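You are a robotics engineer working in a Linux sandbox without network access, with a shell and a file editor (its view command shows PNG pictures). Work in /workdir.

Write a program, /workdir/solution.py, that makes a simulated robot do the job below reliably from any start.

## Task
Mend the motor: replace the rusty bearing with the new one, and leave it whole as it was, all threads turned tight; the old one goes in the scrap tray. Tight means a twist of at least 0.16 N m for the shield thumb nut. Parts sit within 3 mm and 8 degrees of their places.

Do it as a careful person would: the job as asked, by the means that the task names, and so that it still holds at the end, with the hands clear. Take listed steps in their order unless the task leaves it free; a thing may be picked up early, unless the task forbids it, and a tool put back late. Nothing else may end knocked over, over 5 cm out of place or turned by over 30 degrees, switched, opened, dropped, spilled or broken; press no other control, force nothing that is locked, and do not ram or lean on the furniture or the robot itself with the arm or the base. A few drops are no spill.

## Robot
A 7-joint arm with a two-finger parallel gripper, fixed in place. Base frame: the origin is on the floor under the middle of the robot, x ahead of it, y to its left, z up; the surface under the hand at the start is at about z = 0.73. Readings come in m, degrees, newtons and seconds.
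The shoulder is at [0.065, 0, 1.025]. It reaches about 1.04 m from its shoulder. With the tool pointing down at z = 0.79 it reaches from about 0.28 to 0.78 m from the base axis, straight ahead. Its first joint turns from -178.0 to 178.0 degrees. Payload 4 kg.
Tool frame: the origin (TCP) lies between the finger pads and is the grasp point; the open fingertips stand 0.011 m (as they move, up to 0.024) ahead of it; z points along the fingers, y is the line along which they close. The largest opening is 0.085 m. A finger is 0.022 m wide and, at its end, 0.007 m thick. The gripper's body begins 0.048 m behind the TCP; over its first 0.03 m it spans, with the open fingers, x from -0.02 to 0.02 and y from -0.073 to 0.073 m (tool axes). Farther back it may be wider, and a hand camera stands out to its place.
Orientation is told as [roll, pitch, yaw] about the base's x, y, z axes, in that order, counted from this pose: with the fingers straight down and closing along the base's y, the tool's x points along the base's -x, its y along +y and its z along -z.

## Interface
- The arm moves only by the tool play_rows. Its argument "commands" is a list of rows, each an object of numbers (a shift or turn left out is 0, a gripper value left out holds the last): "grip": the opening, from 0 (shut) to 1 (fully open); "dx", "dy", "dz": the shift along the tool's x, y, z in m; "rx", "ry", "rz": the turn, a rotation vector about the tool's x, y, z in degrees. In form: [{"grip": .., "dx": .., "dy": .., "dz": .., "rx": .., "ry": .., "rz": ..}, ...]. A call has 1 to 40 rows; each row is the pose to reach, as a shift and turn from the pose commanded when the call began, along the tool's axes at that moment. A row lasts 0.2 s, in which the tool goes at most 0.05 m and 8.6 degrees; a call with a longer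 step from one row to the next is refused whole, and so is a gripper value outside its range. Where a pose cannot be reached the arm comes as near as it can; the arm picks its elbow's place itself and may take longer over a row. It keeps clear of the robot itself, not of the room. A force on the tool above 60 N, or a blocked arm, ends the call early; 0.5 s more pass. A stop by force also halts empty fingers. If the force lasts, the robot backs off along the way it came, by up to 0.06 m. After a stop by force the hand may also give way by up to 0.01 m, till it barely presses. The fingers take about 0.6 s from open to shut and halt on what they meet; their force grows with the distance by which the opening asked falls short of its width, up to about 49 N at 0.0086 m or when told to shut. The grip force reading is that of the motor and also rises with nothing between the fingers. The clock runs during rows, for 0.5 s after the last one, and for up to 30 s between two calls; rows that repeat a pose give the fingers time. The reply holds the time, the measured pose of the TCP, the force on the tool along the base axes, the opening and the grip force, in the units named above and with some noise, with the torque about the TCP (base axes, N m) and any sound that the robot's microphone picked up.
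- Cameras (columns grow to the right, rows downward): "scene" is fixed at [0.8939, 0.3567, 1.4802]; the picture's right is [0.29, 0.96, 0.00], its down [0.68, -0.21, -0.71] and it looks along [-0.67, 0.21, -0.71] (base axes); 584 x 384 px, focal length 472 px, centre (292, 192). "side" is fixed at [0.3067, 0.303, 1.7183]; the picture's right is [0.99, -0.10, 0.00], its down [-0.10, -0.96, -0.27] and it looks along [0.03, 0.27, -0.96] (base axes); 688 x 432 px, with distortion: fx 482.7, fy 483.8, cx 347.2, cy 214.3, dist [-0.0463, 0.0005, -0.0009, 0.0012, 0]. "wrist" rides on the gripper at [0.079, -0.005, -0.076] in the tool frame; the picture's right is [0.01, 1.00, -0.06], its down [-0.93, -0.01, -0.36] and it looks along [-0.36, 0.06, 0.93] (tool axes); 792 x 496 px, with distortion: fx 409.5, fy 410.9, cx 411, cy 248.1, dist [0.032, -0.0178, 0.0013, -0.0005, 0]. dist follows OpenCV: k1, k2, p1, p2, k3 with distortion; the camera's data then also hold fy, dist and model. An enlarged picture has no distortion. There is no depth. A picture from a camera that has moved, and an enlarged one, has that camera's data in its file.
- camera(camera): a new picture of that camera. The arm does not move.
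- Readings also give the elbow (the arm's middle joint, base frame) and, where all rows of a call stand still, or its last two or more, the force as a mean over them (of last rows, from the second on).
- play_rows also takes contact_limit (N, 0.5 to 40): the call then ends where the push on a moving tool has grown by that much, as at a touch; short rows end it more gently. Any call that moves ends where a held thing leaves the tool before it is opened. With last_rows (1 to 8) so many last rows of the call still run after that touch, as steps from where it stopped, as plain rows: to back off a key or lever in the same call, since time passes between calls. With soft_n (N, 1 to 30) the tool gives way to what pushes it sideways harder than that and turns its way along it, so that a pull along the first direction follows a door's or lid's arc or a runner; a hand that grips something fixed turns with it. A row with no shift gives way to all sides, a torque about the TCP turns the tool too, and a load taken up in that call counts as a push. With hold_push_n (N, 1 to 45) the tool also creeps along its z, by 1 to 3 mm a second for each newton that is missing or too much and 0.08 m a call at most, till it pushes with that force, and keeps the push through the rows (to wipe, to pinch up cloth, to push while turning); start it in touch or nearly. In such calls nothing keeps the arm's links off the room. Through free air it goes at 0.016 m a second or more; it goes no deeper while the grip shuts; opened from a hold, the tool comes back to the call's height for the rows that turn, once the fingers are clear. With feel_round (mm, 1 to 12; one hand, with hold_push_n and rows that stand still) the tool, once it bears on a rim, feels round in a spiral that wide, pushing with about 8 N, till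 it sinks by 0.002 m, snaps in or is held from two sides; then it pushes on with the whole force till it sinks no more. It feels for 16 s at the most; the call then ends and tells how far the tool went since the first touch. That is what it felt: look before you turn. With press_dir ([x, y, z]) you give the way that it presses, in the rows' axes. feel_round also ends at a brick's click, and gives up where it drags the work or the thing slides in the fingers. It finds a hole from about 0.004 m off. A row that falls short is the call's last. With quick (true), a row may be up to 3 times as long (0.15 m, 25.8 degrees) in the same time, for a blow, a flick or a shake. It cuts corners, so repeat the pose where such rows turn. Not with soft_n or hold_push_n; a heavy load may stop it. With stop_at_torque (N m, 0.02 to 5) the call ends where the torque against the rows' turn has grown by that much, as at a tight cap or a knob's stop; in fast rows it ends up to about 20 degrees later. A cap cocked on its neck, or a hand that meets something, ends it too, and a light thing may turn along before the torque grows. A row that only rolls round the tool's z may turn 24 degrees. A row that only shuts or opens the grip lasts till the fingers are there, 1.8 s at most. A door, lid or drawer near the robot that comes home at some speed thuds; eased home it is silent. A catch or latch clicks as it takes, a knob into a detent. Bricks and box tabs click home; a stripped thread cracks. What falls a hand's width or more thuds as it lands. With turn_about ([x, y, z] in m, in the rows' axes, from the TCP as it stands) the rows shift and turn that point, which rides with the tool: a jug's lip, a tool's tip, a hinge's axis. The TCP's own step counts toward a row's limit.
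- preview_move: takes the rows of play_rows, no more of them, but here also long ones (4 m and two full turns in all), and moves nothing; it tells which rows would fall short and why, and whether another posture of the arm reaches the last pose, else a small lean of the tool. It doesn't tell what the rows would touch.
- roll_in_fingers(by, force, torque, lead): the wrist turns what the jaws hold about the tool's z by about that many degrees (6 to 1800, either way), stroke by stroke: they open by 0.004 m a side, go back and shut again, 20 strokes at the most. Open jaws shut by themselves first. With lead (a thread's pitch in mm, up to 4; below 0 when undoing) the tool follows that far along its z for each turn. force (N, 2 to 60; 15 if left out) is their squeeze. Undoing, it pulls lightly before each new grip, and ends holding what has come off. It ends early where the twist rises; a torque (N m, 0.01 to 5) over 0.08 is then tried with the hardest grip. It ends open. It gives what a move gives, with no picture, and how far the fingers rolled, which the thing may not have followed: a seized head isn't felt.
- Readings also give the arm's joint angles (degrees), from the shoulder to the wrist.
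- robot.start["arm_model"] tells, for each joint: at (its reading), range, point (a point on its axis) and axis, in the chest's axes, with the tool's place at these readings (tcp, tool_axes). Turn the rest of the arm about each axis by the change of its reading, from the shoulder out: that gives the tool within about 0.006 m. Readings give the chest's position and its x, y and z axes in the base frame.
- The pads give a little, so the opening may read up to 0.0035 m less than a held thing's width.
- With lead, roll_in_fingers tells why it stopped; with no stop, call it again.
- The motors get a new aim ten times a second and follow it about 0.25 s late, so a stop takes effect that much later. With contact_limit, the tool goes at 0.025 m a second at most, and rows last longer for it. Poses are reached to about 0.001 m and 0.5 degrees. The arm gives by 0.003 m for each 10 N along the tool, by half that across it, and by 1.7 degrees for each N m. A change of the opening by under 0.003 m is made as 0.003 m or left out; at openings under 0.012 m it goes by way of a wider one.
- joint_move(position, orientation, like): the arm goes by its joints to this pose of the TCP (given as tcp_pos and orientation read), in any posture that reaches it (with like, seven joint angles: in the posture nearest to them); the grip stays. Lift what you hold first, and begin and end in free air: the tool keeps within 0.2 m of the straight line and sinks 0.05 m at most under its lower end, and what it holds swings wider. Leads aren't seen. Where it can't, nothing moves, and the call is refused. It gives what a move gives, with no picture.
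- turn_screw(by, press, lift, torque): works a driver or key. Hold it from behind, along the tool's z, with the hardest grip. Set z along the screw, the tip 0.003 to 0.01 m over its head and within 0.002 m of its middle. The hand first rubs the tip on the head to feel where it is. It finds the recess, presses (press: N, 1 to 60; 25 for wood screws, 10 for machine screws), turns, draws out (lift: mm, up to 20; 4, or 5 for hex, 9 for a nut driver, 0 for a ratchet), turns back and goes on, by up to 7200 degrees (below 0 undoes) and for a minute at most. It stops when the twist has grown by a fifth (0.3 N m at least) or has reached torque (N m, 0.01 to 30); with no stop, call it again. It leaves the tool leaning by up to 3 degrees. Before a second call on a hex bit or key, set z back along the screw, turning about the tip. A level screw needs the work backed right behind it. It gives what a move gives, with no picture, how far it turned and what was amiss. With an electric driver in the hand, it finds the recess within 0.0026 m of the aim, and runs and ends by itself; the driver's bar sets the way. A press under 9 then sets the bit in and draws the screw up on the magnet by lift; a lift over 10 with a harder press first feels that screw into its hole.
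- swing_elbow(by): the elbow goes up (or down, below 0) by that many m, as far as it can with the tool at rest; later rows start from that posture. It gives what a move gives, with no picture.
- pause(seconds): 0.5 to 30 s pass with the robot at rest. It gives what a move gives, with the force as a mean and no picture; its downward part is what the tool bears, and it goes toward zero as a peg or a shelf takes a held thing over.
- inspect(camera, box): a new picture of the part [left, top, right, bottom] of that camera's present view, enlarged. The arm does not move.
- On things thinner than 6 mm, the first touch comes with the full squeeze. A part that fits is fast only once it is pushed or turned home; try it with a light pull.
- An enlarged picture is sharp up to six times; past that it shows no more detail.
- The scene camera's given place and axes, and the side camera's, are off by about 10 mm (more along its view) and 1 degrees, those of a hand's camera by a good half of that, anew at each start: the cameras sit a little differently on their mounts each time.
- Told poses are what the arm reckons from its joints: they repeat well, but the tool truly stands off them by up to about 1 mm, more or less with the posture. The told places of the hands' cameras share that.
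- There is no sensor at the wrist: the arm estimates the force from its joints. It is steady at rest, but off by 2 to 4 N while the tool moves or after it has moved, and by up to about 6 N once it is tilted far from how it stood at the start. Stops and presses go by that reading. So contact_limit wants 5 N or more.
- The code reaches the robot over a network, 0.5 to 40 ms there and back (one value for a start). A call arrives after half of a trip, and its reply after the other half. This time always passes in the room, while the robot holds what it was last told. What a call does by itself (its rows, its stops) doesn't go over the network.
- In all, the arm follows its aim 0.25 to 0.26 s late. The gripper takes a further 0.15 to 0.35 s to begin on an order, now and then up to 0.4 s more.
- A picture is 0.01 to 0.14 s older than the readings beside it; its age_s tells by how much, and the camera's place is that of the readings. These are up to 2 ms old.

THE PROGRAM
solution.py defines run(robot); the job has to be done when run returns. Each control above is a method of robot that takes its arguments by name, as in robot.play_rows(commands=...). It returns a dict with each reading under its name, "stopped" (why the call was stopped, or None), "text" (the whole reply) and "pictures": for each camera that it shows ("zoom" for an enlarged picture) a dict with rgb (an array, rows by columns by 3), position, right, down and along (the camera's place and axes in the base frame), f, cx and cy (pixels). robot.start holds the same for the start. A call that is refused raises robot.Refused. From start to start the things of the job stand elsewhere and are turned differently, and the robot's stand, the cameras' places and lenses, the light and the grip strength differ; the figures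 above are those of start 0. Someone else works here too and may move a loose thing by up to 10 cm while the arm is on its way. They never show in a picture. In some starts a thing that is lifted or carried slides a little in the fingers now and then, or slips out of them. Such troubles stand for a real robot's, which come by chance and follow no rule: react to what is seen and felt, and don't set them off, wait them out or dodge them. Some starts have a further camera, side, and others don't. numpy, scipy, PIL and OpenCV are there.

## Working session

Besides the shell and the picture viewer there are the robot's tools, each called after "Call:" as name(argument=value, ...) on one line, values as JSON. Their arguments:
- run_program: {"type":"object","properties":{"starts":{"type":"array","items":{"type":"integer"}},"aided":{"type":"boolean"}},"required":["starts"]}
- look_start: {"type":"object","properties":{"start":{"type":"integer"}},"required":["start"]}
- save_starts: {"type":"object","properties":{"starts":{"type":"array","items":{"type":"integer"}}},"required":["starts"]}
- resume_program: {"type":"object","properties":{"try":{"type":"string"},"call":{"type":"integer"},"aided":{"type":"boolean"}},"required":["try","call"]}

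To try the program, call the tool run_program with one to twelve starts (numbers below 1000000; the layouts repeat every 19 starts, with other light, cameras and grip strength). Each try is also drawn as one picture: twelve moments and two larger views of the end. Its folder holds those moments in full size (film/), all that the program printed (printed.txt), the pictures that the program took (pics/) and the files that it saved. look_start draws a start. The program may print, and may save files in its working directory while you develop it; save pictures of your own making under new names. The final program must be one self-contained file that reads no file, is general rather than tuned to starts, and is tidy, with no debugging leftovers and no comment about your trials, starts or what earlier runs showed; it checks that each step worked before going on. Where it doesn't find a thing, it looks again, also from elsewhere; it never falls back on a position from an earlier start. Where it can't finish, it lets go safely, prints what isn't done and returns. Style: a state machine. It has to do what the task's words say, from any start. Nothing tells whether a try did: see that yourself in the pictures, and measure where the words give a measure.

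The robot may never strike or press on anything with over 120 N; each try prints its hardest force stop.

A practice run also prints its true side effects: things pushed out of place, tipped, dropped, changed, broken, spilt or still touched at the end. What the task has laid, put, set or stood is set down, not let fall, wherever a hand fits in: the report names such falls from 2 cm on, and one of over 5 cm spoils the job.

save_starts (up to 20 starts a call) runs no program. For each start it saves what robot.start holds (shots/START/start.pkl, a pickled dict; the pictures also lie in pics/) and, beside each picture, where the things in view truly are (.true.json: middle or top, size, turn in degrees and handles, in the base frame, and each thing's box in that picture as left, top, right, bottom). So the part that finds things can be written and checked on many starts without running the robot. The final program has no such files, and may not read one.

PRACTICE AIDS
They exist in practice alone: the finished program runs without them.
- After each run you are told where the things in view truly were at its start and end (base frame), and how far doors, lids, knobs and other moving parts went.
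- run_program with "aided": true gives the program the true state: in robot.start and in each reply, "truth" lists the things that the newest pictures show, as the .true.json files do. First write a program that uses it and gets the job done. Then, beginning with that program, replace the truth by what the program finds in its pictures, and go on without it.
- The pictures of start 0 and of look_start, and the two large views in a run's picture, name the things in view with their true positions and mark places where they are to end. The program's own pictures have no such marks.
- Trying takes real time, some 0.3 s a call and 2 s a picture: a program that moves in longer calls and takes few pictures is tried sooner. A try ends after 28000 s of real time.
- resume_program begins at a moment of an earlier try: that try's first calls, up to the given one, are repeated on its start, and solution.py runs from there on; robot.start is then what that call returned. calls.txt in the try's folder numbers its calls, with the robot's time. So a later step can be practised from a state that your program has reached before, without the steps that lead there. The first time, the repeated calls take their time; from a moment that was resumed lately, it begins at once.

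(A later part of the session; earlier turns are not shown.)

Call:
run_program(starts=[113,115,116,120,121,122,123,124,125,126], aided=true)

```text
start 113: the program ran to its end; ended at 473 s after 450 calls; force stops 0; side effects: none; picture: runs/034_start113/film.png
truly, at the start (base frame, m): new bearing middle [0.286, -0.502, 0.739], turned -97.0 degrees; motor end shield middle [0.398, -0.359, 0.796], turned -97.0 degrees; motor fan middle [0.404, -0.36, 0.82], turned -97.0 degrees; shield thumb nut middle [0.392, -0.414, 0.798], turned -97.0 degrees; shaft cap middle [0.398, -0.359, 0.848], turned -97.0 degrees; motor scrap top [0.272, -0.622, 0.738], turned -97.0 degrees; fan motor middle [0.398, -0.359, 0.792], turned -97.0 degrees; motor job board middle [0.389, -0.358, 0.729], turned -97.0 degrees; blue shirt middle [0.637, 0.098, 0.771], its own corners (two of the hem, then the upper outer ends) [[0.634, 0.004, 0.73], [0.619, 0.111, 0.729], [0.755, 0.003, 0.739], [0.569, 0.036, 0.728]], the middle of its top edge [0.682, 0.204, 0.732], 12% lying open; motor leaflet middle [0.696, -0.443, 0.856], turned -102.0 degrees
truly, at the end (base frame, m): new bearing middle [0.286, -0.502, 0.739], turned -97.0 degrees; motor end shield middle [0.398, -0.359, 0.796], turned -97.0 degrees; motor fan middle [0.352, -0.165, 0.755], turned -97.0 degrees; shield thumb nut middle [0.405, -0.304, 0.8], turned -76.0 degrees; shield thumb nut middle [0.392, -0.414, 0.798], turned -97.0 degrees; shaft cap middle [0.396, -0.171, 0.744], turned 75.0 degrees; rusty bearing middle [0.398, -0.359, 0.795], turned -97.0 degrees; motor scrap top [0.272, -0.622, 0.738], turned -97.0 degrees; fan motor middle [0.398, -0.359, 0.792], turned -97.0 degrees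; motor job board middle [0.389, -0.358, 0.729], turned -97.0 degrees; scrap tray middle [0.272, -0.622, 0.745], turned -97.0 degrees; motor leaflet middle [0.696, -0.443, 0.856], turned -102.0 degrees
FETCH, cap: it is not to be seen
FETCH, cap: it is not to be seen
FETCH, cap: it is not to be seen
FETCH, cap: the fingers met something on their way down
Not done: the new bearing is not in place; the fan is not in place; the cap is not in place; the rusty bearing is not in the tray
sim 473.2 real 605 calls 450 pics 209

start 115: the program ran to its end; ended at 966 s after 566 calls; force stops 0; side effects: motor shield was dropped, not set down; picture: runs/034_start115/film.png
truly, at the start (base frame, m): new bearing middle [0.235, 0.486, 0.745], turned 57.0 degrees; motor end shield middle [0.083, 0.636, 0.819], turned 15.0 degrees; motor fan middle [0.082, 0.643, 0.846], turned 15.0 degrees; shield thumb nut middle [0.024, 0.621, 0.824], turned -38.0 degrees; shield thumb nut middle [0.143, 0.652, 0.822], turned 15.0 degrees; shaft cap middle [0.083, 0.636, 0.876], turned 15.0 degrees; motor scrap top [0.368, 0.616, 0.755], turned 15.0 degrees; fan motor middle [0.083, 0.636, 0.815], turned 15.0 degrees
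truly, at the end (base frame, m): new bearing middle [0.235, 0.486, 0.745], turned 57.0 degrees; motor end shield middle [-0.112, 0.671, 0.762], turned 105.0 degrees; motor fan middle [-0.07, 0.504, 0.774], turned 15.0 degrees; shield thumb nut middle [0.221, 0.623, 0.76], turned 4.0 degrees; shield thumb nut middle [0.215, 0.557, 0.76], turned -25.0 degrees; shaft cap middle [0.259, 0.637, 0.759], turned -175.0 degrees; rusty bearing middle [0.083, 0.636, 0.818], turned 15.0 degrees; motor scrap top [0.368, 0.617, 0.755], turned 15.0 degrees; fan motor middle [0.083, 0.636, 0.815], turned 15.0 degrees; motor job board middle [0.086, 0.628, 0.746], turned 15.0 degrees; blue shirt middle [-0.429, 0.689, 0.787], its own corners (two of the hem, then the upper outer ends) [[-0.341, 0.721, 0.747], [-0.435, 0.668, 0.745], [-0.385, 0.834, 0.755], [-0.347, 0.649, 0.745]], the middle of its top edge [-0.545, 0.692, 0.748], 12% lying open; motor leaflet middle [0.111, 0.932, 0.873], turned 21.0 degrees; washing basket middle [-0.443, 0.709, 0.779], turned 105.0 degrees
FETCH, first nut: it is not to be seen
FETCH, first nut: the fingers met something on their way down
FETCH, first nut: the fingers met something on their way down
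FETCH, shield: it is not in the fingers
FETCH, shield: it is not in the fingers
FETCH, shield: it is not in the fingers
FETCH, shield: it is not in the fingers
Not done: the new bearing is not in place; the shield is not in place; the first nut is not in place; the second nut is not in place; the fan is not in place; the cap is not in place; the rusty bearing is not in the tray
sim 965.6 real 1312 calls 559 pics 116

start 116: the program ran to its end; ended at 426 s after 397 calls; force stops 0; side effects: none; picture: runs/034_start116/film.png
truly, at the start (base frame, m): new bearing middle [0.584, 0.349, 0.745], turned -8.0 degrees; motor end shield middle [0.451, 0.468, 0.807], turned -8.0 degrees; motor fan middle [0.452, 0.475, 0.833], turned -8.0 degrees; shield thumb nut middle [0.511, 0.46, 0.81], turned -8.0 degrees; shaft cap middle [0.451, 0.468, 0.863], turned -8.0 degrees; motor scrap top [0.7, 0.332, 0.744], turned -8.0 degrees; fan motor middle [0.451, 0.468, 0.803], turned -8.0 degrees; motor job board middle [0.45, 0.458, 0.734], turned -8.0 degrees; scrap tray middle [0.7, 0.332, 0.751], turned -8.0 degrees
truly, at the end (base frame, m): new bearing middle [0.584, 0.349, 0.745], turned -8.0 degrees; motor end shield middle [0.451, 0.468, 0.807], turned -8.0 degrees; motor fan middle [0.265, 0.392, 0.762], turned -8.0 degrees; shield thumb nut middle [0.391, 0.477, 0.811], turned -35.0 degrees; shield thumb nut middle [0.511, 0.459, 0.81], turned -8.0 degrees; shaft cap middle [0.336, 0.354, 0.773], turned 7.0 degrees; rusty bearing middle [0.451, 0.468, 0.806], turned -8.0 degrees; motor scrap top [0.7, 0.332, 0.744], turned -8.0 degrees; fan motor middle [0.451, 0.468, 0.803], turned -8.0 degrees; motor job board middle [0.45, 0.458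, 0.734], turned -8.0 degrees; motor leaflet middle [0.43, 0.795, 0.861], turned -6.0 degrees; scrap tray middle [0.7, 0.332, 0.751], turned -8.0 degrees
FETCH, cap: it is not to be seen
FETCH, cap: it is not to be seen
FETCH, cap: it is not to be seen
FETCH, cap: it is not to be seen
Not done: the new bearing is not in place; the fan is not in place; the cap is not in place; the rusty bearing is not in the tray
sim 426.3 real 540 calls 397 pics 177

start 120: the program ran to its end; ended at 409 s after 405 calls; force stops 0; side effects: motor cap on the floor; picture: runs/034_start120/film.png
truly, at the start (base frame, m): new bearing middle [0.525, 0.51, 0.748], turned 4.0 degrees; motor end shield middle [0.361, 0.596, 0.81], turned 4.0 degrees; motor fan middle [0.36, 0.603, 0.837], turned 4.0 degrees; shield thumb nut middle [0.422, 0.601, 0.814], turned -16.0 degrees; shaft cap middle [0.361, 0.596, 0.867], turned 4.0 degrees; motor scrap top [0.657, 0.526, 0.748], turned -69.0 degrees; fan motor middle [0.361, 0.596, 0.806], turned 4.0 degrees; motor job board middle [0.362, 0.586, 0.737], turned 4.0 degrees
truly, at the end (base frame, m): new bearing middle [0.525, 0.51, 0.748], turned 4.0 degrees; motor end shield middle [0.361, 0.596, 0.81], turned 4.0 degrees; motor fan middle [0.192, 0.483, 0.766], turned 5.0 degrees; shield thumb nut middle [0.3, 0.591, 0.813], turned 4.0 degrees; shield thumb nut middle [0.422, 0.601, 0.814], turned -16.0 degrees; shaft cap middle [0.051, 0.265, 0.009], turned 159.0 degrees; rusty bearing middle [0.361, 0.596, 0.809], turned 4.0 degrees; motor scrap top [0.657, 0.526, 0.748], turned -69.0 degrees; fan motor middle [0.361, 0.596, 0.806], turned 4.0 degrees; motor job board middle [0.362, 0.586, 0.737],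 turned 4.0 degrees; scrap tray middle [0.657, 0.526, 0.755], turned -69.0 degrees
FETCH, cap: it is not to be seen
FETCH, cap: it is not to be seen
FETCH, cap: it is not to be seen
FETCH, cap: it is not to be seen
Not done: the new bearing is not in place; the fan is not in place; the cap is not in place; the rusty bearing is not in the tray
sim 408.8 real 529 calls 405 pics 187

start 121: the program ran to its end; ended at 215 s after 174 calls; force stops 0; side effects: none; picture: runs/034_start121/film.png
truly, at the start (base frame, m): new bearing middle [0.532, 0.406, 0.753], turned 5.0 degrees; motor end shield middle [0.367, 0.488, 0.812], turned 5.0 degrees; motor fan middle [0.366, 0.494, 0.837], turned 5.0 degrees; shield thumb nut middle [0.309, 0.483, 0.815], turned 5.0 degrees; shield thumb nut middle [0.425, 0.492, 0.817], turned -18.0 degrees; shaft cap middle [0.367, 0.488, 0.866], turned 5.0 degrees; motor scrap top [0.652, 0.403, 0.752], turned -177.0 degrees; fan motor middle [0.367, 0.488, 0.808], turned 5.0 degrees; motor job board middle [0.368, 0.478, 0.742], turned 5.0 degrees; blue shirt middle [-0.128, 0.632, 0.784], its own corners (two of the hem, then the upper outer ends) [[-0.035, 0.647, 0.744], [-0.137, 0.612, 0.742], [-0.058, 0.767, 0.752], [-0.054, 0.578, 0.742]], the middle of its top edge [-0.241, 0.655, 0.745], 12% lying open
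truly, at the end (base frame, m): new bearing middle [0.532, 0.406, 0.753], turned 5.0 degrees; motor end shield middle [0.367, 0.488, 0.812], turned 5.0 degrees; motor fan middle [0.203, 0.378, 0.77], turned 4.0 degrees; shield thumb nut middle [0.309, 0.483, 0.815], turned 5.0 degrees; shield thumb nut middle [0.425, 0.492, 0.817], turned -18.0 degrees; shaft cap middle [0.256, 0.329, 0.775], turned 12.0 degrees; motor scrap top [0.652, 0.403, 0.752], turned -177.0 degrees; motor leaflet middle [0.427, 0.983, 0.869], turned 2.0 degrees; fan motor middle [0.367, 0.488, 0.808], turned 5.0 degrees
FETCH, cap: the hand met something
FETCH, cap: the fingers met something on their way down
FETCH, cap: the hand met something
FETCH, cap: the hand met something
Not done: the new bearing is not in place; the fan is not in place; the cap is not in place; the rusty bearing is not in the tray
sim 214.9 real 250 calls 174 pics 44

start 122: the program ran to its end; ended at 1215 s after 832 calls; force stops 0; side effects: none; picture: runs/034_start122/film.png
truly, at the start (base frame, m): new bearing middle [0.431, 0.47, 0.748], turned 13.0 degrees; motor end shield middle [0.264, 0.528, 0.806], turned 13.0 degrees; motor fan middle [0.263, 0.534, 0.831], turned 13.0 degrees; shield thumb nut middle [0.32, 0.541, 0.809], turned 13.0 degrees; shaft cap middle [0.264, 0.528, 0.86], turned 13.0 degrees; motor scrap top [0.545, 0.497, 0.747], turned 13.0 degrees; fan motor middle [0.264, 0.528, 0.802], turned 13.0 degrees
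truly, at the end (base frame, m): new bearing middle [0.264, 0.528, 0.805], turned 3.0 degrees; motor end shield middle [0.265, 0.528, 0.806], turned 13.0 degrees; motor fan middle [0.117, 0.394, 0.764], turned 2.0 degrees; shield thumb nut middle [0.208, 0.515, 0.809], turned -113.0 degrees; shield thumb nut middle [0.278, 0.534, 0.826], turned -53.0 degrees; shaft cap middle [0.41, 0.535, 0.751], turned 129.0 degrees; rusty bearing middle [0.547, 0.497, 0.752], turned 21.0 degrees; motor scrap top [0.545, 0.497, 0.747], turned 13.0 degrees; fan motor middle [0.264, 0.528, 0.802], turned 13.0 degrees; motor job board middle [0.267, 0.519, 0.738], turned 13.0 degrees; scrap tray middle [0.545, 0.497, 0.754], turned 13.0 degrees
FETCH, shield: stopped in row 4: the held thing left the tool; the commanded pose is now the measured one
FETCH, second nut: it is not to be seen
FETCH, second nut: it is not to be seen
FETCH, second nut: it is not to be seen
FETCH, second nut: it is not to be seen
Not done: the second nut is not in place; the fan is not in place; the cap is not in place
sim 1215.2 real 1785 calls 832 pics 195

start 123: the program ran to its end; ended at 517 s after 447 calls; force stops 0; side effects: none; picture: runs/034_start123/film.png
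truly, at the start (base frame, m): new bearing middle [0.376, 0.551, 0.742], turned 4.0 degrees; motor end shield middle [0.213, 0.633, 0.807], turned 4.0 degrees; motor fan middle [0.212, 0.64, 0.835], turned 4.0 degrees; shield thumb nut middle [0.149, 0.628, 0.81], turned 4.0 degrees; shaft cap middle [0.213, 0.633, 0.867], turned 4.0 degrees; motor scrap top [0.509, 0.567, 0.74], turned 102.0 degrees; fan motor middle [0.213, 0.633, 0.803], turned 4.0 degrees; motor job board middle [0.213, 0.623, 0.731], turned 4.0 degrees
truly, at the end (base frame, m): new bearing middle [0.376, 0.551, 0.742], turned 4.0 degrees; motor end shield middle [0.213, 0.63, 0.807], turned 3.0 degrees; motor fan middle [0.026, 0.533, 0.76], turned -1.0 degrees; shield thumb nut middle [0.149, 0.627, 0.81], turned 3.0 degrees; shield thumb nut middle [0.277, 0.634, 0.81], turned 3.0 degrees; shaft cap middle [0.11, 0.505, 0.748], turned -124.0 degrees; rusty bearing middle [0.213, 0.63, 0.806], turned 3.0 degrees; motor scrap top [0.509, 0.567, 0.74], turned 102.0 degrees; fan motor middle [0.213, 0.63, 0.803], turned 3.0 degrees; motor job board middle [0.213, 0.623, 0.731], turned 4.0 degrees; scrap tray middle [0.509, 0.567, 0.747], turned 102.0 degrees
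FETCH, cap: the fingers met something on their way down
FETCH, cap: it is not to be seen
FETCH, cap: the fingers met something on their way down
FETCH, cap: it is not to be seen
Not done: the new bearing is not in place; the fan is not in place; the cap is not in place; the rusty bearing is not in the tray
sim 516.7 real 617 calls 447 pics 184

start 124: the program ran to its end; ended at 1889 s after 1192 calls; force stops 0; side effects: none; picture: runs/034_start124/film.png
truly, at the start (base frame, m): new bearing middle [0.191, -0.61, 0.753], turned -105.0 degrees; motor end shield middle [0.321, -0.492, 0.812], turned -105.0 degrees; motor fan middle [0.327, -0.493, 0.837], turned -105.0 degrees; shield thumb nut middle [0.307, -0.547, 0.816], turned -153.0 degrees; shaft cap middle [0.321, -0.492, 0.866], turned -105.0 degrees; motor scrap top [0.162, -0.722, 0.752], turned -105.0 degrees; fan motor middle [0.321, -0.492, 0.808], turned -105.0 degrees; motor job board middle [0.312, -0.489, 0.743], turned -105.0 degrees; motor leaflet middle [0.62, -0.541, 0.87], turned -113.0 degrees
truly, at the end (base frame, m): new bearing middle [0.321, -0.492, 0.811], turned -119.0 degrees; motor end shield middle [0.321, -0.492, 0.812], turned 76.0 degrees; motor fan middle [0.327, -0.494, 0.837], turned -105.0 degrees; shield thumb nut middle [0.335, -0.436, 0.815], turned 136.0 degrees; shield thumb nut middle [0.306, -0.548, 0.815], turned 123.0 degrees; shaft cap middle [0.321, -0.492, 0.866], turned -91.0 degrees; rusty bearing middle [0.159, -0.723, 0.757], turned 74.0 degrees; motor scrap top [0.162, -0.722, 0.752], turned -105.0 degrees; fan motor middle [0.321, -0.492, 0.808], turned -105.0 degrees; motor job board middle [0.312, -0.489, 0.743],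 turned -105.0 degrees; motor leaflet middle [0.62, -0.541, 0.87], turned -113.0 degrees; scrap tray middle [0.162, -0.722, 0.759], turned -105.0 degrees
The motor is mended.
sim 1888.8 real 3096 calls 1192 pics 244

start 125: the program ran to its end; ended at 1060 s after 718 calls; force stops 0; side effects: motor worn was dropped, not set down; picture: runs/034_start125/film.png
truly, at the start (base frame, m): new bearing middle [0.486, 0.473, 0.753], turned 10.0 degrees; motor end shield middle [0.323, 0.543, 0.814], turned 10.0 degrees; motor fan middle [0.321, 0.549, 0.84], turned 10.0 degrees; shield thumb nut middle [0.381, 0.553, 0.817], turned -142.0 degrees; shaft cap middle [0.323, 0.543, 0.869], turned 10.0 degrees; motor scrap top [0.6, 0.494, 0.752], turned 10.0 degrees
truly, at the end (base frame, m): new bearing middle [0.486, 0.473, 0.753], turned 10.0 degrees; motor end shield middle [0.046, 0.591, 0.758], turned 10.0 degrees; motor fan middle [0.151, 0.47, 0.77], turned 10.0 degrees; shield thumb nut middle [0.493, 0.55, 0.756], turned -29.0 degrees; shield thumb nut middle [0.468, 0.514, 0.759], turned -114.0 degrees; shaft cap middle [0.455, 0.583, 0.756], turned -92.0 degrees; rusty bearing middle [0.53, 0.511, 0.753], turned 164.0 degrees; motor scrap top [0.601, 0.494, 0.752], turned 10.0 degrees; fan motor middle [0.323, 0.543, 0.81], turned 10.0 degrees; motor job board middle [0.324, 0.533, 0.743], turned 10.0 degrees; scrap tray middle [0.601, 0.494, 0.76], turned 10.0 degrees
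FETCH, first nut: it is not to be seen
FETCH, first nut: it is not to be seen
FETCH, first nut: it is not to be seen
FETCH, rusty bearing: the tray is not to be seen
FETCH, rusty bearing: the tray is not to be seen
FETCH, rusty bearing: the tray is not to be seen
FETCH, rusty bearing: the tray is not to be seen
Not done: the new bearing is not in place; the shield is not in place; the first nut is not in place; the second nut is not in place; the fan is not in place; the cap is not in place; the rusty bearing is not in the tray
sim 1060.0 real 1447 calls 718 pics 175

start 126: the program ran to its end; ended at 603 s after 336 calls; force stops 0; side effects: none; picture: runs/034_start126/film.png
truly, at the start (base frame, m): new bearing middle [0.428, 0.496, 0.751], turned 7.0 degrees; motor end shield middle [0.258, 0.576, 0.813], turned 7.0 degrees; motor fan middle [0.257, 0.582, 0.839], turned 7.0 degrees; shield thumb nut middle [0.198, 0.569, 0.817], turned -174.0 degrees; shield thumb nut middle [0.319, 0.583, 0.817], turned 59.0 degrees; shaft cap middle [0.258, 0.576, 0.87], turned 7.0 degrees; motor scrap top [0.562, 0.509, 0.75], turned -161.0 degrees; blue shirt middle [-0.242, 0.701, 0.782], its own corners (two of the hem, then the upper outer ends) [[-0.149, 0.72, 0.742], [-0.25, 0.681, 0.74], [-0.177, 0.838, 0.75], [-0.166, 0.65, 0.739]], the middle of its top edge [-0.355, 0.72, 0.743], 12% lying open; washing basket middle [-0.252, 0.722, 0.779], turned 97.0 degrees; fan motor middle [0.258, 0.576, 0.809], turned 7.0 degrees; motor job board middle [0.259, 0.566, 0.74], turned 7.0 degrees
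truly, at the end (base frame, m): new bearing middle [0.428, 0.496, 0.751], turned 7.0 degrees; motor end shield middle [0.258, 0.575, 0.813], turned 7.0 degrees; motor fan middle [0.098, 0.455, 0.768], turned 7.0 degrees; shield thumb nut middle [0.384, 0.434, 0.756], turned -98.0 degrees; shield thumb nut middle [0.37, 0.459, 0.754], turned 12.0 degrees; shaft cap middle [0.438, 0.563, 0.754], turned 21.0 degrees; motor scrap top [0.562, 0.509, 0.75], turned -161.0 degrees; fan motor middle [0.258, 0.575, 0.809], turned 7.0 degrees; scrap tray middle [0.562, 0.509, 0.756], turned -161.0 degrees; motor job board middle [0.26, 0.566, 0.74], turned 7.0 degrees
FETCH, first nut: the fingers met something on their way down
FETCH, first nut: the fingers met something on their way down
FETCH, first nut: the fingers met something on their way down
FETCH, first nut: the fingers met something on their way down
Not done: the new bearing is not in place; the first nut is not in place; the second nut is not in place; the fan is not in place; the cap is not in place; the rusty bearing is not in the tray
sim 603.0 real 912 calls 334 pics 71
```

```bash
cd /workdir && ls && cat build.sh && wc -l src/*.py && cat src/a_vision.py
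```

```text
__pycache__
build.sh
dev
pics
runs
shots
solution.py
src
start0
#!/bin/bash
# build.sh [final | "<stop expression>"]
cd /workdir
cat src/a_vision.py src/b_arm.py src/c_job.py > solution.py
if [ "$1" != final ]; then cat src/z_debug.py >> solution.py; echo "STOP = lambda s, name: ${1:-False}" >> solution.py; fi
python3 -m py_compile solution.py && wc -l solution.py
  459 src/a_vision.py
  203 src/b_arm.py
  913 src/c_job.py
   59 src/z_debug.py
 1634 total
"""Replaces the rusty bearing of a fan motor with the new one.

The job is a state machine (class Repair). Parts are found by fitting their outlines to the
wrist camera's pictures; heights and seats are confirmed by touch.
"""
import math
from collections import Counter
from contextlib import suppress
from dataclasses import dataclass, replace
from enum import Enum, auto
from operator import itemgetter

import cv2
import numpy as np
from scipy import fft, ndimage, optimize
from scipy.spatial.transform import Rotation

MM = 0.001
UP = np.array([0.0, 0.0, 1.0])


# ---------------------------------------------------------------- geometry

def spin(degrees):
    """Rotation matrix about z."""
    return Rotation.from_euler("z", degrees, degrees=True).as_matrix()


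def turn(vector):
    """Rotation matrix of a rotation vector in radians."""
    return Rotation.from_rotvec(vector).as_matrix()


def wrap(degrees, period=360.0):
    return (degrees + period / 2) % period - period / 2


def apart(a, b):
    """Level distance between points."""
    return np.linalg.norm((a - b)[..., :2], axis=-1)


def covered(point, circles):
    return any(apart(point, middle) < radius for middle, radius in circles)


def at_height(point, z):
    return np.array([point[0], point[1], z])


@dataclass(frozen=True, eq=False)
class Pose:
    """The middle of a thing's foot, its heading (degrees), scale and tilt (radians)."""
    at: np.ndarray
    yaw: float = 0.0
    size: float = 1.0
    tilt: tuple = (0.0, 0.0)

    def axes(self):
        return turn([*self.tilt, 0]) @ spin(self.yaw)

    def upright(self):
        return self.axes()[2, 2] > 0.65

    def point(self, local_mm):
        return self.at + np.asarray(local_mm) * MM * self.size @ self.axes().T


# ---------------------------------------------------------------- outlines
# An outline is an array of edge samples, each a point (mm) and a tangent.

def ring(radius, z, x=0.0, start=0.0, end=360.0):
    """A level circle or arc."""
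    count = int(np.clip(radius * 4, 24, 72) * (end - start) / 360)
    a = np.radians(np.linspace(start, end, count, endpoint=False))
    c, s = np.cos(a), np.sin(a)
    return np.c_[x + radius * c, radius * s, z + 0 * a, -s, c, 0 * a]


def chain(*corners, gap=4.0):
    """Straight lines through the corners."""
    samples = []
    for a, b in zip(np.array(corners[:-1], float), np.array(corners[1:], float)):
        length = np.linalg.norm(b - a)
        count = max(1, round(length / gap))
        samples += [np.r_[a + (b - a) * (i + 0.5) / count, (b - a) / length] for i in range(count)]
    return np.array(samples)


def joined(*outlines):
    return np.vstack(outlines)


def moved(edges, shift=(0, 0, 0), yaw=0.0):
    r = spin(yaw)
    return np.c_[edges[:, :3] @ r.T + shift, edges[:, 3:] @ r.T]


def repeated(edges, times, first=0.0):
    """Copies spread evenly round the z axis."""
    return joined(*(moved(edges, yaw=first + 360 * i / times) for i in range(times)))


@dataclass(frozen=True, eq=False)
class Shape:
    """A kind of part at scale 1, in mm from the middle of its foot."""
    face: np.ndarray    # the nearly level outline that it is searched by
    detail: np.ndarray  # further edges, for the exact fit
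    period: float       # turn after which it looks the same; 0 if round
    radius: float
    height: float
    seat: float         # height of its foot on the motor
    perch: float        # the same before it is pressed or screwed home
    waist: float        # diameter where it is gripped
    tips: float         # height of the fingertips in that grip
    straddle: float     # opening at which the fingertips stand on its top
    # Only of a part that can land any way up:
    barrels: tuple = ()  # radius, low and high of each of its cylinders
    leans: tuple = ()    # the angles at which it can lie
    underside: np.ndarray = None


NOTHING = np.zeros((0, 6))
BLADE = chain((16.6, -11.2, 13.2), (31, -22.9, 13.3), (52.9, -43.9, 13.1), (62.7, -40.9, 15.1),
              (72.1, -33.1, 16.6), (78, -20, 18.8), (80.4, 0, 21.8), (78.1, 19.3, 24.5),
              (72.3, 33, 26.6), (62.9, 41, 28.4), (53, 44, 29.9), (31.5, 23.6, 29.9),
              (16.5, 11.3, 29.8))
SLOT = chain((28, 1.9, 5.1), (41.9, 1.9, 5.1), (41.9, -1.9, 5.1), (28, -1.9, 5.1), (28, 1.9, 5.1))
EAR = joined(ring(10.35, 5.1, 60, -110, 110), chain((46, 9, 5.1), (54, 9, 5.1), gap=2),
             chain((46, -9, 5.1), (54, -9, 5.1), gap=2))

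CAP = Shape(ring(10, 15), ring(11, 14),
            period=0, radius=11, height=15, seat=115, perch=117, waist=22, tips=2, straddle=13.2,
            barrels=((11, 0.4, 10), (11, 11.3, 14)), leans=(90,),
            underside=joined(ring(7, 0), ring(6, 1)))
FAN = Shape(repeated(BLADE, 3, 90), ring(18.5, 44),
            period=120, radius=81, height=44, seat=70, perch=70, waist=38, tips=32.5, straddle=20)
NUT = Shape(joined(ring(10, 16), ring(3.25, 16)), NOTHING,
            period=0, radius=11, height=16, seat=61, perch=68, waist=22, tips=3, straddle=13.2,
            barrels=((7.5, 0.6, 6), (11.1, 6.8, 15.2)), leans=(59, 90),
            underside=joined(ring(6.7, 0), ring(3.9, 0)))
SHIELD = Shape(joined(ring(47.1, 5.1), repeated(SLOT, 12, 15), repeated(EAR, 2)),
               joined(ring(21.4, 20), ring(9.5, 20)),
               period=180, radius=71, height=20, seat=56, perch=56, waist=43, tips=7.5, straddle=23)
BEARING = Shape(joined(*(ring(r, 10) for r in (15.5, 12.95, 8.45, 5.9))), NOTHING,
                period=0, radius=16, height=10, seat=60, perch=121, waist=32, tips=1.2, straddle=19.3)

MOTOR_HEIGHT, MOTOR_RADIUS, SHAFT_TOP, STUD_TOP, STUD_X = 130, 95, 124, 75, 60
PLATE = repeated(chain((79.9, -61.75, 5), (79.9, 61.75, 5), (-79.9, 61.75, 5), gap=6), 2)
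HOUSING = joined(ring(47, 56), ring(43.2, 56), repeated(ring(6.1, 56, STUD_X), 2))
STUDS = repeated(ring(2.1, STUD_TOP, STUD_X), 2)
SHAFT = ring(4.5, SHAFT_TOP)


# ---------------------------------------------------------------- vision

MOUNT_ERROR = np.array([0.006, 0.006, 0.015, 0.01, 0.01, 0.01])  # likely size, m and radians


def sample(image, pixels):
    grid = np.clip(pixels, -1e4, 1e4).astype(np.float32)
    return cv2.remap(image, grid, None, cv2.INTER_LINEAR, borderMode=cv2.BORDER_REPLICATE)


def slopes(image):
    return [cv2.Sobel(image, cv2.CV_32F, *way, scale=0.125) for way in ((1, 0), (0, 1))]


def tint(colours):
    """The shares of red, green and blue, which shade leaves alone."""
    return (colours + 3) / (colours + 3).sum(-1, keepdims=True)


class View:
    """One picture with its camera's place, corrected by the error of the camera's mount."""

    def __init__(self, picture, error=np.zeros(6)):
        self.rgb = np.asarray(picture["rgb"], np.float32)
        self.size = np.array(self.rgb.shape[1::-1])
        self.focal = np.array([picture["f"], picture.get("fy", picture["f"])])
        self.centre = np.array([picture["cx"], picture["cy"]]) - 0.5
        self.dist = picture.get("dist", np.zeros(5))
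        self.told_at = np.array(picture["position"], float)
        told = np.array([picture[k] for k in ("right", "down", "along")], float).T
        self.told_axes = Rotation.from_matrix(told).as_matrix()
        self.slopes = slopes(cv2.GaussianBlur(self.rgb, (0, 0), 1.0))
        self.correct(error)

    def correct(self, error):
        self.error = error
        self.at = self.told_at + self.told_axes @ error[:3]
        self.axes = self.told_axes @ turn(error[3:])

    def project(self, points):
        local = (points - self.at) @ self.axes
        depth = np.maximum(local[..., 2], 1e-3)
        x, y = local[..., 0] / depth, local[..., 1] / depth
        k1, k2, p1, p2, k3 = self.dist
        r2 = np.minimum(x * x + y * y, 2.5)
        gain = 1 + r2 * (k1 + r2 * (k2 + r2 * k3))
        bent = np.stack([x * gain + 2 * p1 * x * y + p2 * (r2 + 2 * x * x),
                         y * gain + p1 * (r2 + 2 * y * y) + 2 * p2 * x * y], -1)
        return bent * self.focal + self.centre

    def pixels_per_m(self, point):
        return self.focal[0] / max((point - self.at) @ self.axes[:, 2], 0.02)

    def inside(self, pixels):
        return np.all((pixels > 2) & (pixels < self.size - 3), -1)

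    def onto_level(self, points, z):
        """Where the lines of sight through the points meet the height z."""
        rays = points - self.at
        return self.at + rays * (z - self.at[2]) / rays[..., 2:]

    def from_above(self, middle, half, cell):
        """The picture laid onto the level plane through middle: colours, validity, places."""
        steps = np.arange(-round(half / cell), round(half / cell) + 1) * cell
        x, y = np.meshgrid(steps, steps)
        places = np.stack([x, y, 0 * x], -1) + middle
        pixels = self.project(places)
        blur = max(0.5, 0.4 * cell * self.pixels_per_m(middle))
        return sample(cv2.GaussianBlur(self.rgb, (0, 0), blur), pixels), self.inside(pixels), places

    def contrast(self, pixels, normals):
        """Strength of edges that run square to the normals, at pixels of shape (n, m, 2)."""
        gx, gy = (sample(g, pixels) for g in self.slopes)
        nx, ny = normals[:, None, :1], normals[:, None, 1:]
        across = ((gx * nx + gy * ny) ** 2).sum(-1)
        along = ((gy * nx - gx * ny) ** 2).sum(-1)
        return np.sqrt(across) * (across > 6 * along) * self.inside(pixels)

    def snap(self, edges, pose, reach):
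        """The samples with an edge of the picture within reach: points, that edge, its normal."""
        pixels = self.project(pose.point(edges[:, :3]))
        along = self.project(pose.point(edges[:, :3] + 0.1 * edges[:, 3:])) - pixels
        along /= np.linalg.norm(along, axis=1, keepdims=True) + 1e-12
        normals = np.c_[-along[:, 1], along[:, 0]]
        span = max(2.0, reach * self.pixels_per_m(pose.point(edges[:, :3].mean(0))))
        shifts = np.linspace(-span, span, 2 * math.ceil(span * 1.5) + 1)
        profile = self.contrast(pixels[:, None] + shifts[None, :, None] * normals[:, None], normals)
        left, mid, right = profile[:, :-2], profile[:, 1:-1], profile[:, 2:]
        peaks = mid * ((mid >= left) & (mid > right) & (left > 0) & (right > 0) & (mid > 2.5))
        best = (np.sqrt(peaks) * np.exp(-(shifts[1:-1] / span) ** 2)).argmax(1)
        rows = np.arange(len(best))
        a, b, c = left[rows, best], mid[rows, best], right[rows, best]
        shift = shifts[best + 1] + (shifts[1] - shifts[0]) * (a - c) / (2 * (a - 2 * b + c) - 1e-9)
        found = peaks[rows, best] > 0
        return edges[found, :3], (pixels + shift[:, None] * normals)[found], normals[found]

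    def support(self, edges, pose):
        """The share of an outline that the picture shows at this pose."""
        return len(self.snap(edges, pose, 0.5 * MM)[0]) / len(edges)


def summits(scores, places, radius, taken, spacing):
    """The six best cells of a map within radius of its middle, outside the circles in taken."""
    scores = np.where(apart(places, places.mean((0, 1))) < radius, scores, -np.inf)
    for at, r in taken:
        scores[apart(places, at) < r] = -np.inf
    for _ in range(6):
        peak = np.unravel_index(scores.argmax(), scores.shape)
        if np.isfinite(scores[peak]):
            yield peak
        scores[apart(places, places[peak]) < spacing] = -np.inf


def search(view, face, guess, radius, period, sizes, taken):
    """The likeliest poses of an outline within radius of the guess and tilted like it, best first."""
    span = np.linalg.norm(face[:, :2], axis=1).max() * MM * guess.size
    cell = max(span / 35, 0.8 * MM)
    centre = face[:, 2].mean() * UP
    middle, points = guess.point(centre), face[:, :3] - centre
    colours, valid, places = view.from_above(middle, radius + span * max(sizes), cell)
    gx, gy = slopes(colours)
    field = ((gx + 1j * gy) ** 2).sum(-1)
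    field = ndimage.gaussian_filter(field / (np.abs(field) + 60) * valid, 0.8)
    shape = [fft.next_fast_len(len(field))] * 2
    spectrum = fft.fft2(field, shape)
    yaws = guess.yaw + (np.arange(-period / 2, period / 2, 4.0) if period else np.zeros(1))
    trials = [(yaw, size) for yaw in yaws for size in sizes]
    best, which = np.full(field.shape, -1.0), np.zeros(field.shape, int)
    for index, (yaw, size) in enumerate(trials):
        trial = Pose(middle, yaw, guess.size * size, guess.tilt)
        flat = view.onto_level(trial.point(points), middle[2])
        along = (view.onto_level(trial.point(points + face[:, 3:]), middle[2]) - flat) @ [1, 1j, 0]
        cells = np.round((flat - middle) / cell).astype(int)
        stamp = np.zeros(shape, np.complex64)
        np.add.at(stamp, (cells[:, 1], cells[:, 0]), -(along / np.abs(along)) ** 2)
        score = fft.ifft2(spectrum * fft.fft2(stamp).conj()).real[:len(field), :len(field)]
        which[score > best] = index
        best = np.maximum(best, score)
    poses = []
    for peak in summits(best, places, radius, taken, 0.4 * span):
        yaw, size = trials[which[peak]]
        poses.append(Pose(places[peak] - (middle - guess.at) * size, yaw, guess.size * size, guess.tilt))
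    return poses


def fit(views, edges, pose, reach, xy=0.01, z=0.0, yaw=0.0, size=0.0, tilt=0.0, mount=False):
    """Moves a pose till its outline lies on the pictures' edges, looking first within reach.

    The named values say how far each quantity may plausibly change. With mount, the error of
    the camera's mount is solved too, and left in the views.
    """
    spread = np.r_[xy, xy, z, yaw, size, tilt, tilt, MOUNT_ERROR * mount]
    free, error = np.flatnonzero(spread), views[0].error
    scales = [view.pixels_per_m(pose.point(edges[:, :3].mean(0))) for view in views]

    def apply(values):
        d = np.zeros(len(spread))
        d[free] = values * spread[free]
        for view in views if mount else ():
            view.correct(error + d[7:])
        return Pose(pose.at + d[:3], pose.yaw + d[3], pose.size + d[4], tuple(pose.tilt + d[5:7]))

    def misfit(values, pairs):
        trial = apply(values)
        return np.concatenate([((view.project(trial.point(points)) - pixels) * normals).sum(1) / k
                               for view, k, (points, pixels, normals) in zip(views, scales, pairs)])

    values, unit = np.zeros(len(free)), np.eye(len(free))
    for within in np.geomspace(reach, 0.6 * MM, 8):
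        pairs = [view.snap(edges, apply(values), within) for view in views]
        for _ in range(3):
            gaps = misfit(values, pairs)
            rates = np.array([(misfit(values + 1e-3 * e, pairs) - gaps) / 1e-3 for e in unit])
            weighted = rates / (4 * ((within / 4) ** 2 + gaps ** 2))
            values = values - np.linalg.solve(weighted @ rates.T + unit, weighted @ gaps + values)
    return apply(values)


def recognise(view, shape, guess, radius, taken=(), sizes=(1.0,), **freedom):
    """The pose of a part within radius of the guess, or None; taken lists circles to pass over."""
    def refined(pose):
        return fit([view], shape.face, pose, 3 * MM, yaw=5 * bool(shape.period), **freedom)

    def merit(pose):
        return 0 if covered(pose.at, taken) else view.support(shape.face, pose)

    best = refined(guess)
    if merit(best) < 0.75:
        poses = search(view, shape.face, guess, radius, shape.period, sizes, taken)
        best = max([best, *map(refined, poses)], key=merit)
    return best if merit(best) > 0.5 else None


def recognise_askew(view, shape, guess, radius, taken):
    """Like recognise, for a part that may lean on something."""
    edges = joined(shape.face, shape.detail)

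    def refined(pose):
        for reach in (shape.radius / 10 + 1.5, 2.5):
            pose = fit([view], edges, pose, reach * MM, z=0.02, yaw=8 * bool(shape.period), tilt=0.2)
        hidden = covered(pose.at, taken) or abs(pose.at[2] - guess.at[2]) > shape.radius
        return 0 if hidden else view.support(edges, pose) - 0.1 * math.hypot(*pose.tilt), pose

    matches = [(0.6, None)]
    for index, lean in enumerate(np.radians([0, 16, 32, 48])):
        for heading in np.linspace(0, 360, 6 * index or 1, endpoint=False):
            leaning = replace(guess, at=guess.at + shape.radius * MM * lean ** 2 * UP,
                              tilt=tuple(spin(heading)[:2, 0] * lean))
            matches += map(refined, search(view, edges, leaning, radius, shape.period, (1,), taken)[:1])
    return max(matches, key=itemgetter(0))[1]


def outline_from(view, shape, pose):
    """The edges of a part made of barrels that show toward the camera."""
    eye = (view.at - pose.point([0, 0, shape.height / 2])) @ pose.axes()
    flanks = joined(*(chain((0, r, low), (0, r, high), gap=1) for r, low, high in shape.barrels))
    rims = [ring(r, z) for r, *ends in shape.barrels for z in ends]
    edges = joined(repeated(flanks, 2, math.degrees(math.atan2(eye[1], eye[0]))), *rims)
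    x, y, z = (edges[:, None, :3] + np.arange(1, 20)[:, None] * eye / np.linalg.norm(eye)).T
    hidden = np.any([(np.hypot(x, y) < r - 0.2) & (low < z) & (z < high)
                     for r, low, high in shape.barrels], axis=(0, 1))
    facing = eye[2] / np.linalg.norm(eye)
    end = shape.face if facing > 0.15 else shape.underside if facing < -0.15 else NOTHING
    return joined(edges[~hidden], end)


def attitude(view, shape, guess):
    """Which way up a part made of barrels lies near the guess: (support, pose)."""
    middle = np.array([0, 0, shape.height / 2])

    def match(tilt):
        pose = Pose(guess.point(middle), 0, guess.size, tuple(tilt))
        pose = replace(pose, at=pose.point(-middle))
        edges = outline_from(view, shape, pose)
        pose = search(view, edges, pose, 0.014, 0, (1,), ())[0]
        pose = fit([view], edges, pose, 1.5 * MM, z=0.004, tilt=0.15 * (abs(pose.axes()[2, 2]) < 0.9))
        return view.support(edges, pose), pose

    lying = [spin(heading)[:2, 0] * lean for heading in range(0, 360, 15) for lean in np.radians(shape.leans)]
    return max(map(match, [(0, 0), (math.pi, 0), *lying]), key=itemgetter(0))


def warmth(view, pose):
    """How far the colour of the small part at this pose leans to that of brass or rust."""
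    red, _, blue = tint(sample(view.rgb, view.project(pose.point(ring(10.7, 10)[None, :, :3])))).T
    return np.percentile(red - blue, 80)


def find_lumps(view, middle, radius, taken):
    """Places where edges close round something of a nut's size that stands alone, likeliest first."""
    def mean(image, weights):
        return cv2.filter2D(image, -1, weights / np.count_nonzero(weights))

    colours, valid, places = view.from_above(middle, radius + 0.03, MM)
    gx, gy = slopes(np.log(colours + 15))
    field = ((gx + 1j * gy) ** 2).sum(-1)
    field *= valid / (abs(field) + 0.025 ** 2)
    offsets = np.arange(-26, 27) + 1j * np.arange(-26, 27)[:, None] + (1 + 2j) * 1e-3
    distance, sectors = abs(offsets), []
    for way in np.exp(1j * np.arange(6) * math.pi / 3):
        sector = (7 < distance) & (distance < 14.5) & (abs(np.angle(offsets / way)) < math.pi / 5)
        outward = sector * (offsets / distance) ** 2
        sectors.append(mean(field.real, outward.real) + mean(field.imag, outward.imag)
                       + mean(abs(field), sector) / 2)
    scores = np.sort(sectors, 0)[:3].mean(0) - mean(abs(field), (18 < distance) & (distance < 26))
    return [places[peak] for peak in summits(scores - ~valid, places, radius, taken, 0.02)]


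def find_tray(view, middle):
    """The pose of the red tray whose rim lies level with middle, x along its long side, or None."""
    cell = 1.5 * MM
    colours, valid, places = view.from_above(middle, 0.25, cell)
    shares = tint(colours)
    red = (shares[..., 0] > 0.43) & (shares[..., 1] - shares[..., 2] < 0.1) & valid
    red = ndimage.binary_opening(ndimage.binary_fill_holes(ndimage.binary_closing(red)), iterations=8)
    border = ~ndimage.binary_erosion(valid, iterations=2)
    labels, count = ndimage.label(red)
    trays = []
    for blob in (labels == label for label in range(1, count + 1)):
        centre, sides, yaw = cv2.minAreaRect(places[blob][:, :2].astype(np.float32))
        solid = blob.sum() * cell ** 2 > 0.88 * sides[0] * sides[1] and not border[blob].any()
        if solid and 0.055 < min(sides) < 0.105 and 0.075 < max(sides) < 0.14:
            trays.append(Pose(np.array([*centre, middle[2]]), yaw + 90 * (sides[1] > sides[0])))
    return min(trays, key=lambda tray: apart(tray.at, middle), default=None)


def triangulate(sightings, motor):
    """A first motor pose and camera mount from (view, pose of the fan in it) pairs."""
    points = FAN.face[:, :3]
    pixels = [view.project(replace(fan, yaw=motor.yaw + wrap(fan.yaw - motor.yaw, FAN.period)).point(points))
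              for view, fan in sightings]
    spread = np.r_[0.02, 0.02, 0.01, 5, 0.1, MOUNT_ERROR]

    def apply(values):
        d = values * spread
        for view, _ in sightings:
            view.correct(d[5:])
        return Pose(motor.at + d[:3], motor.yaw + d[3], 1 + d[4])

    def misfit(values):
        places = apply(values).point(points + [0, 0, FAN.seat])
        gaps = [view.project(places) - seen for (view, _), seen in zip(sightings, pixels)]
        return np.r_[np.ravel(gaps) / 20, values]

    return apply(optimize.least_squares(misfit, np.zeros(len(spread))).x)
```

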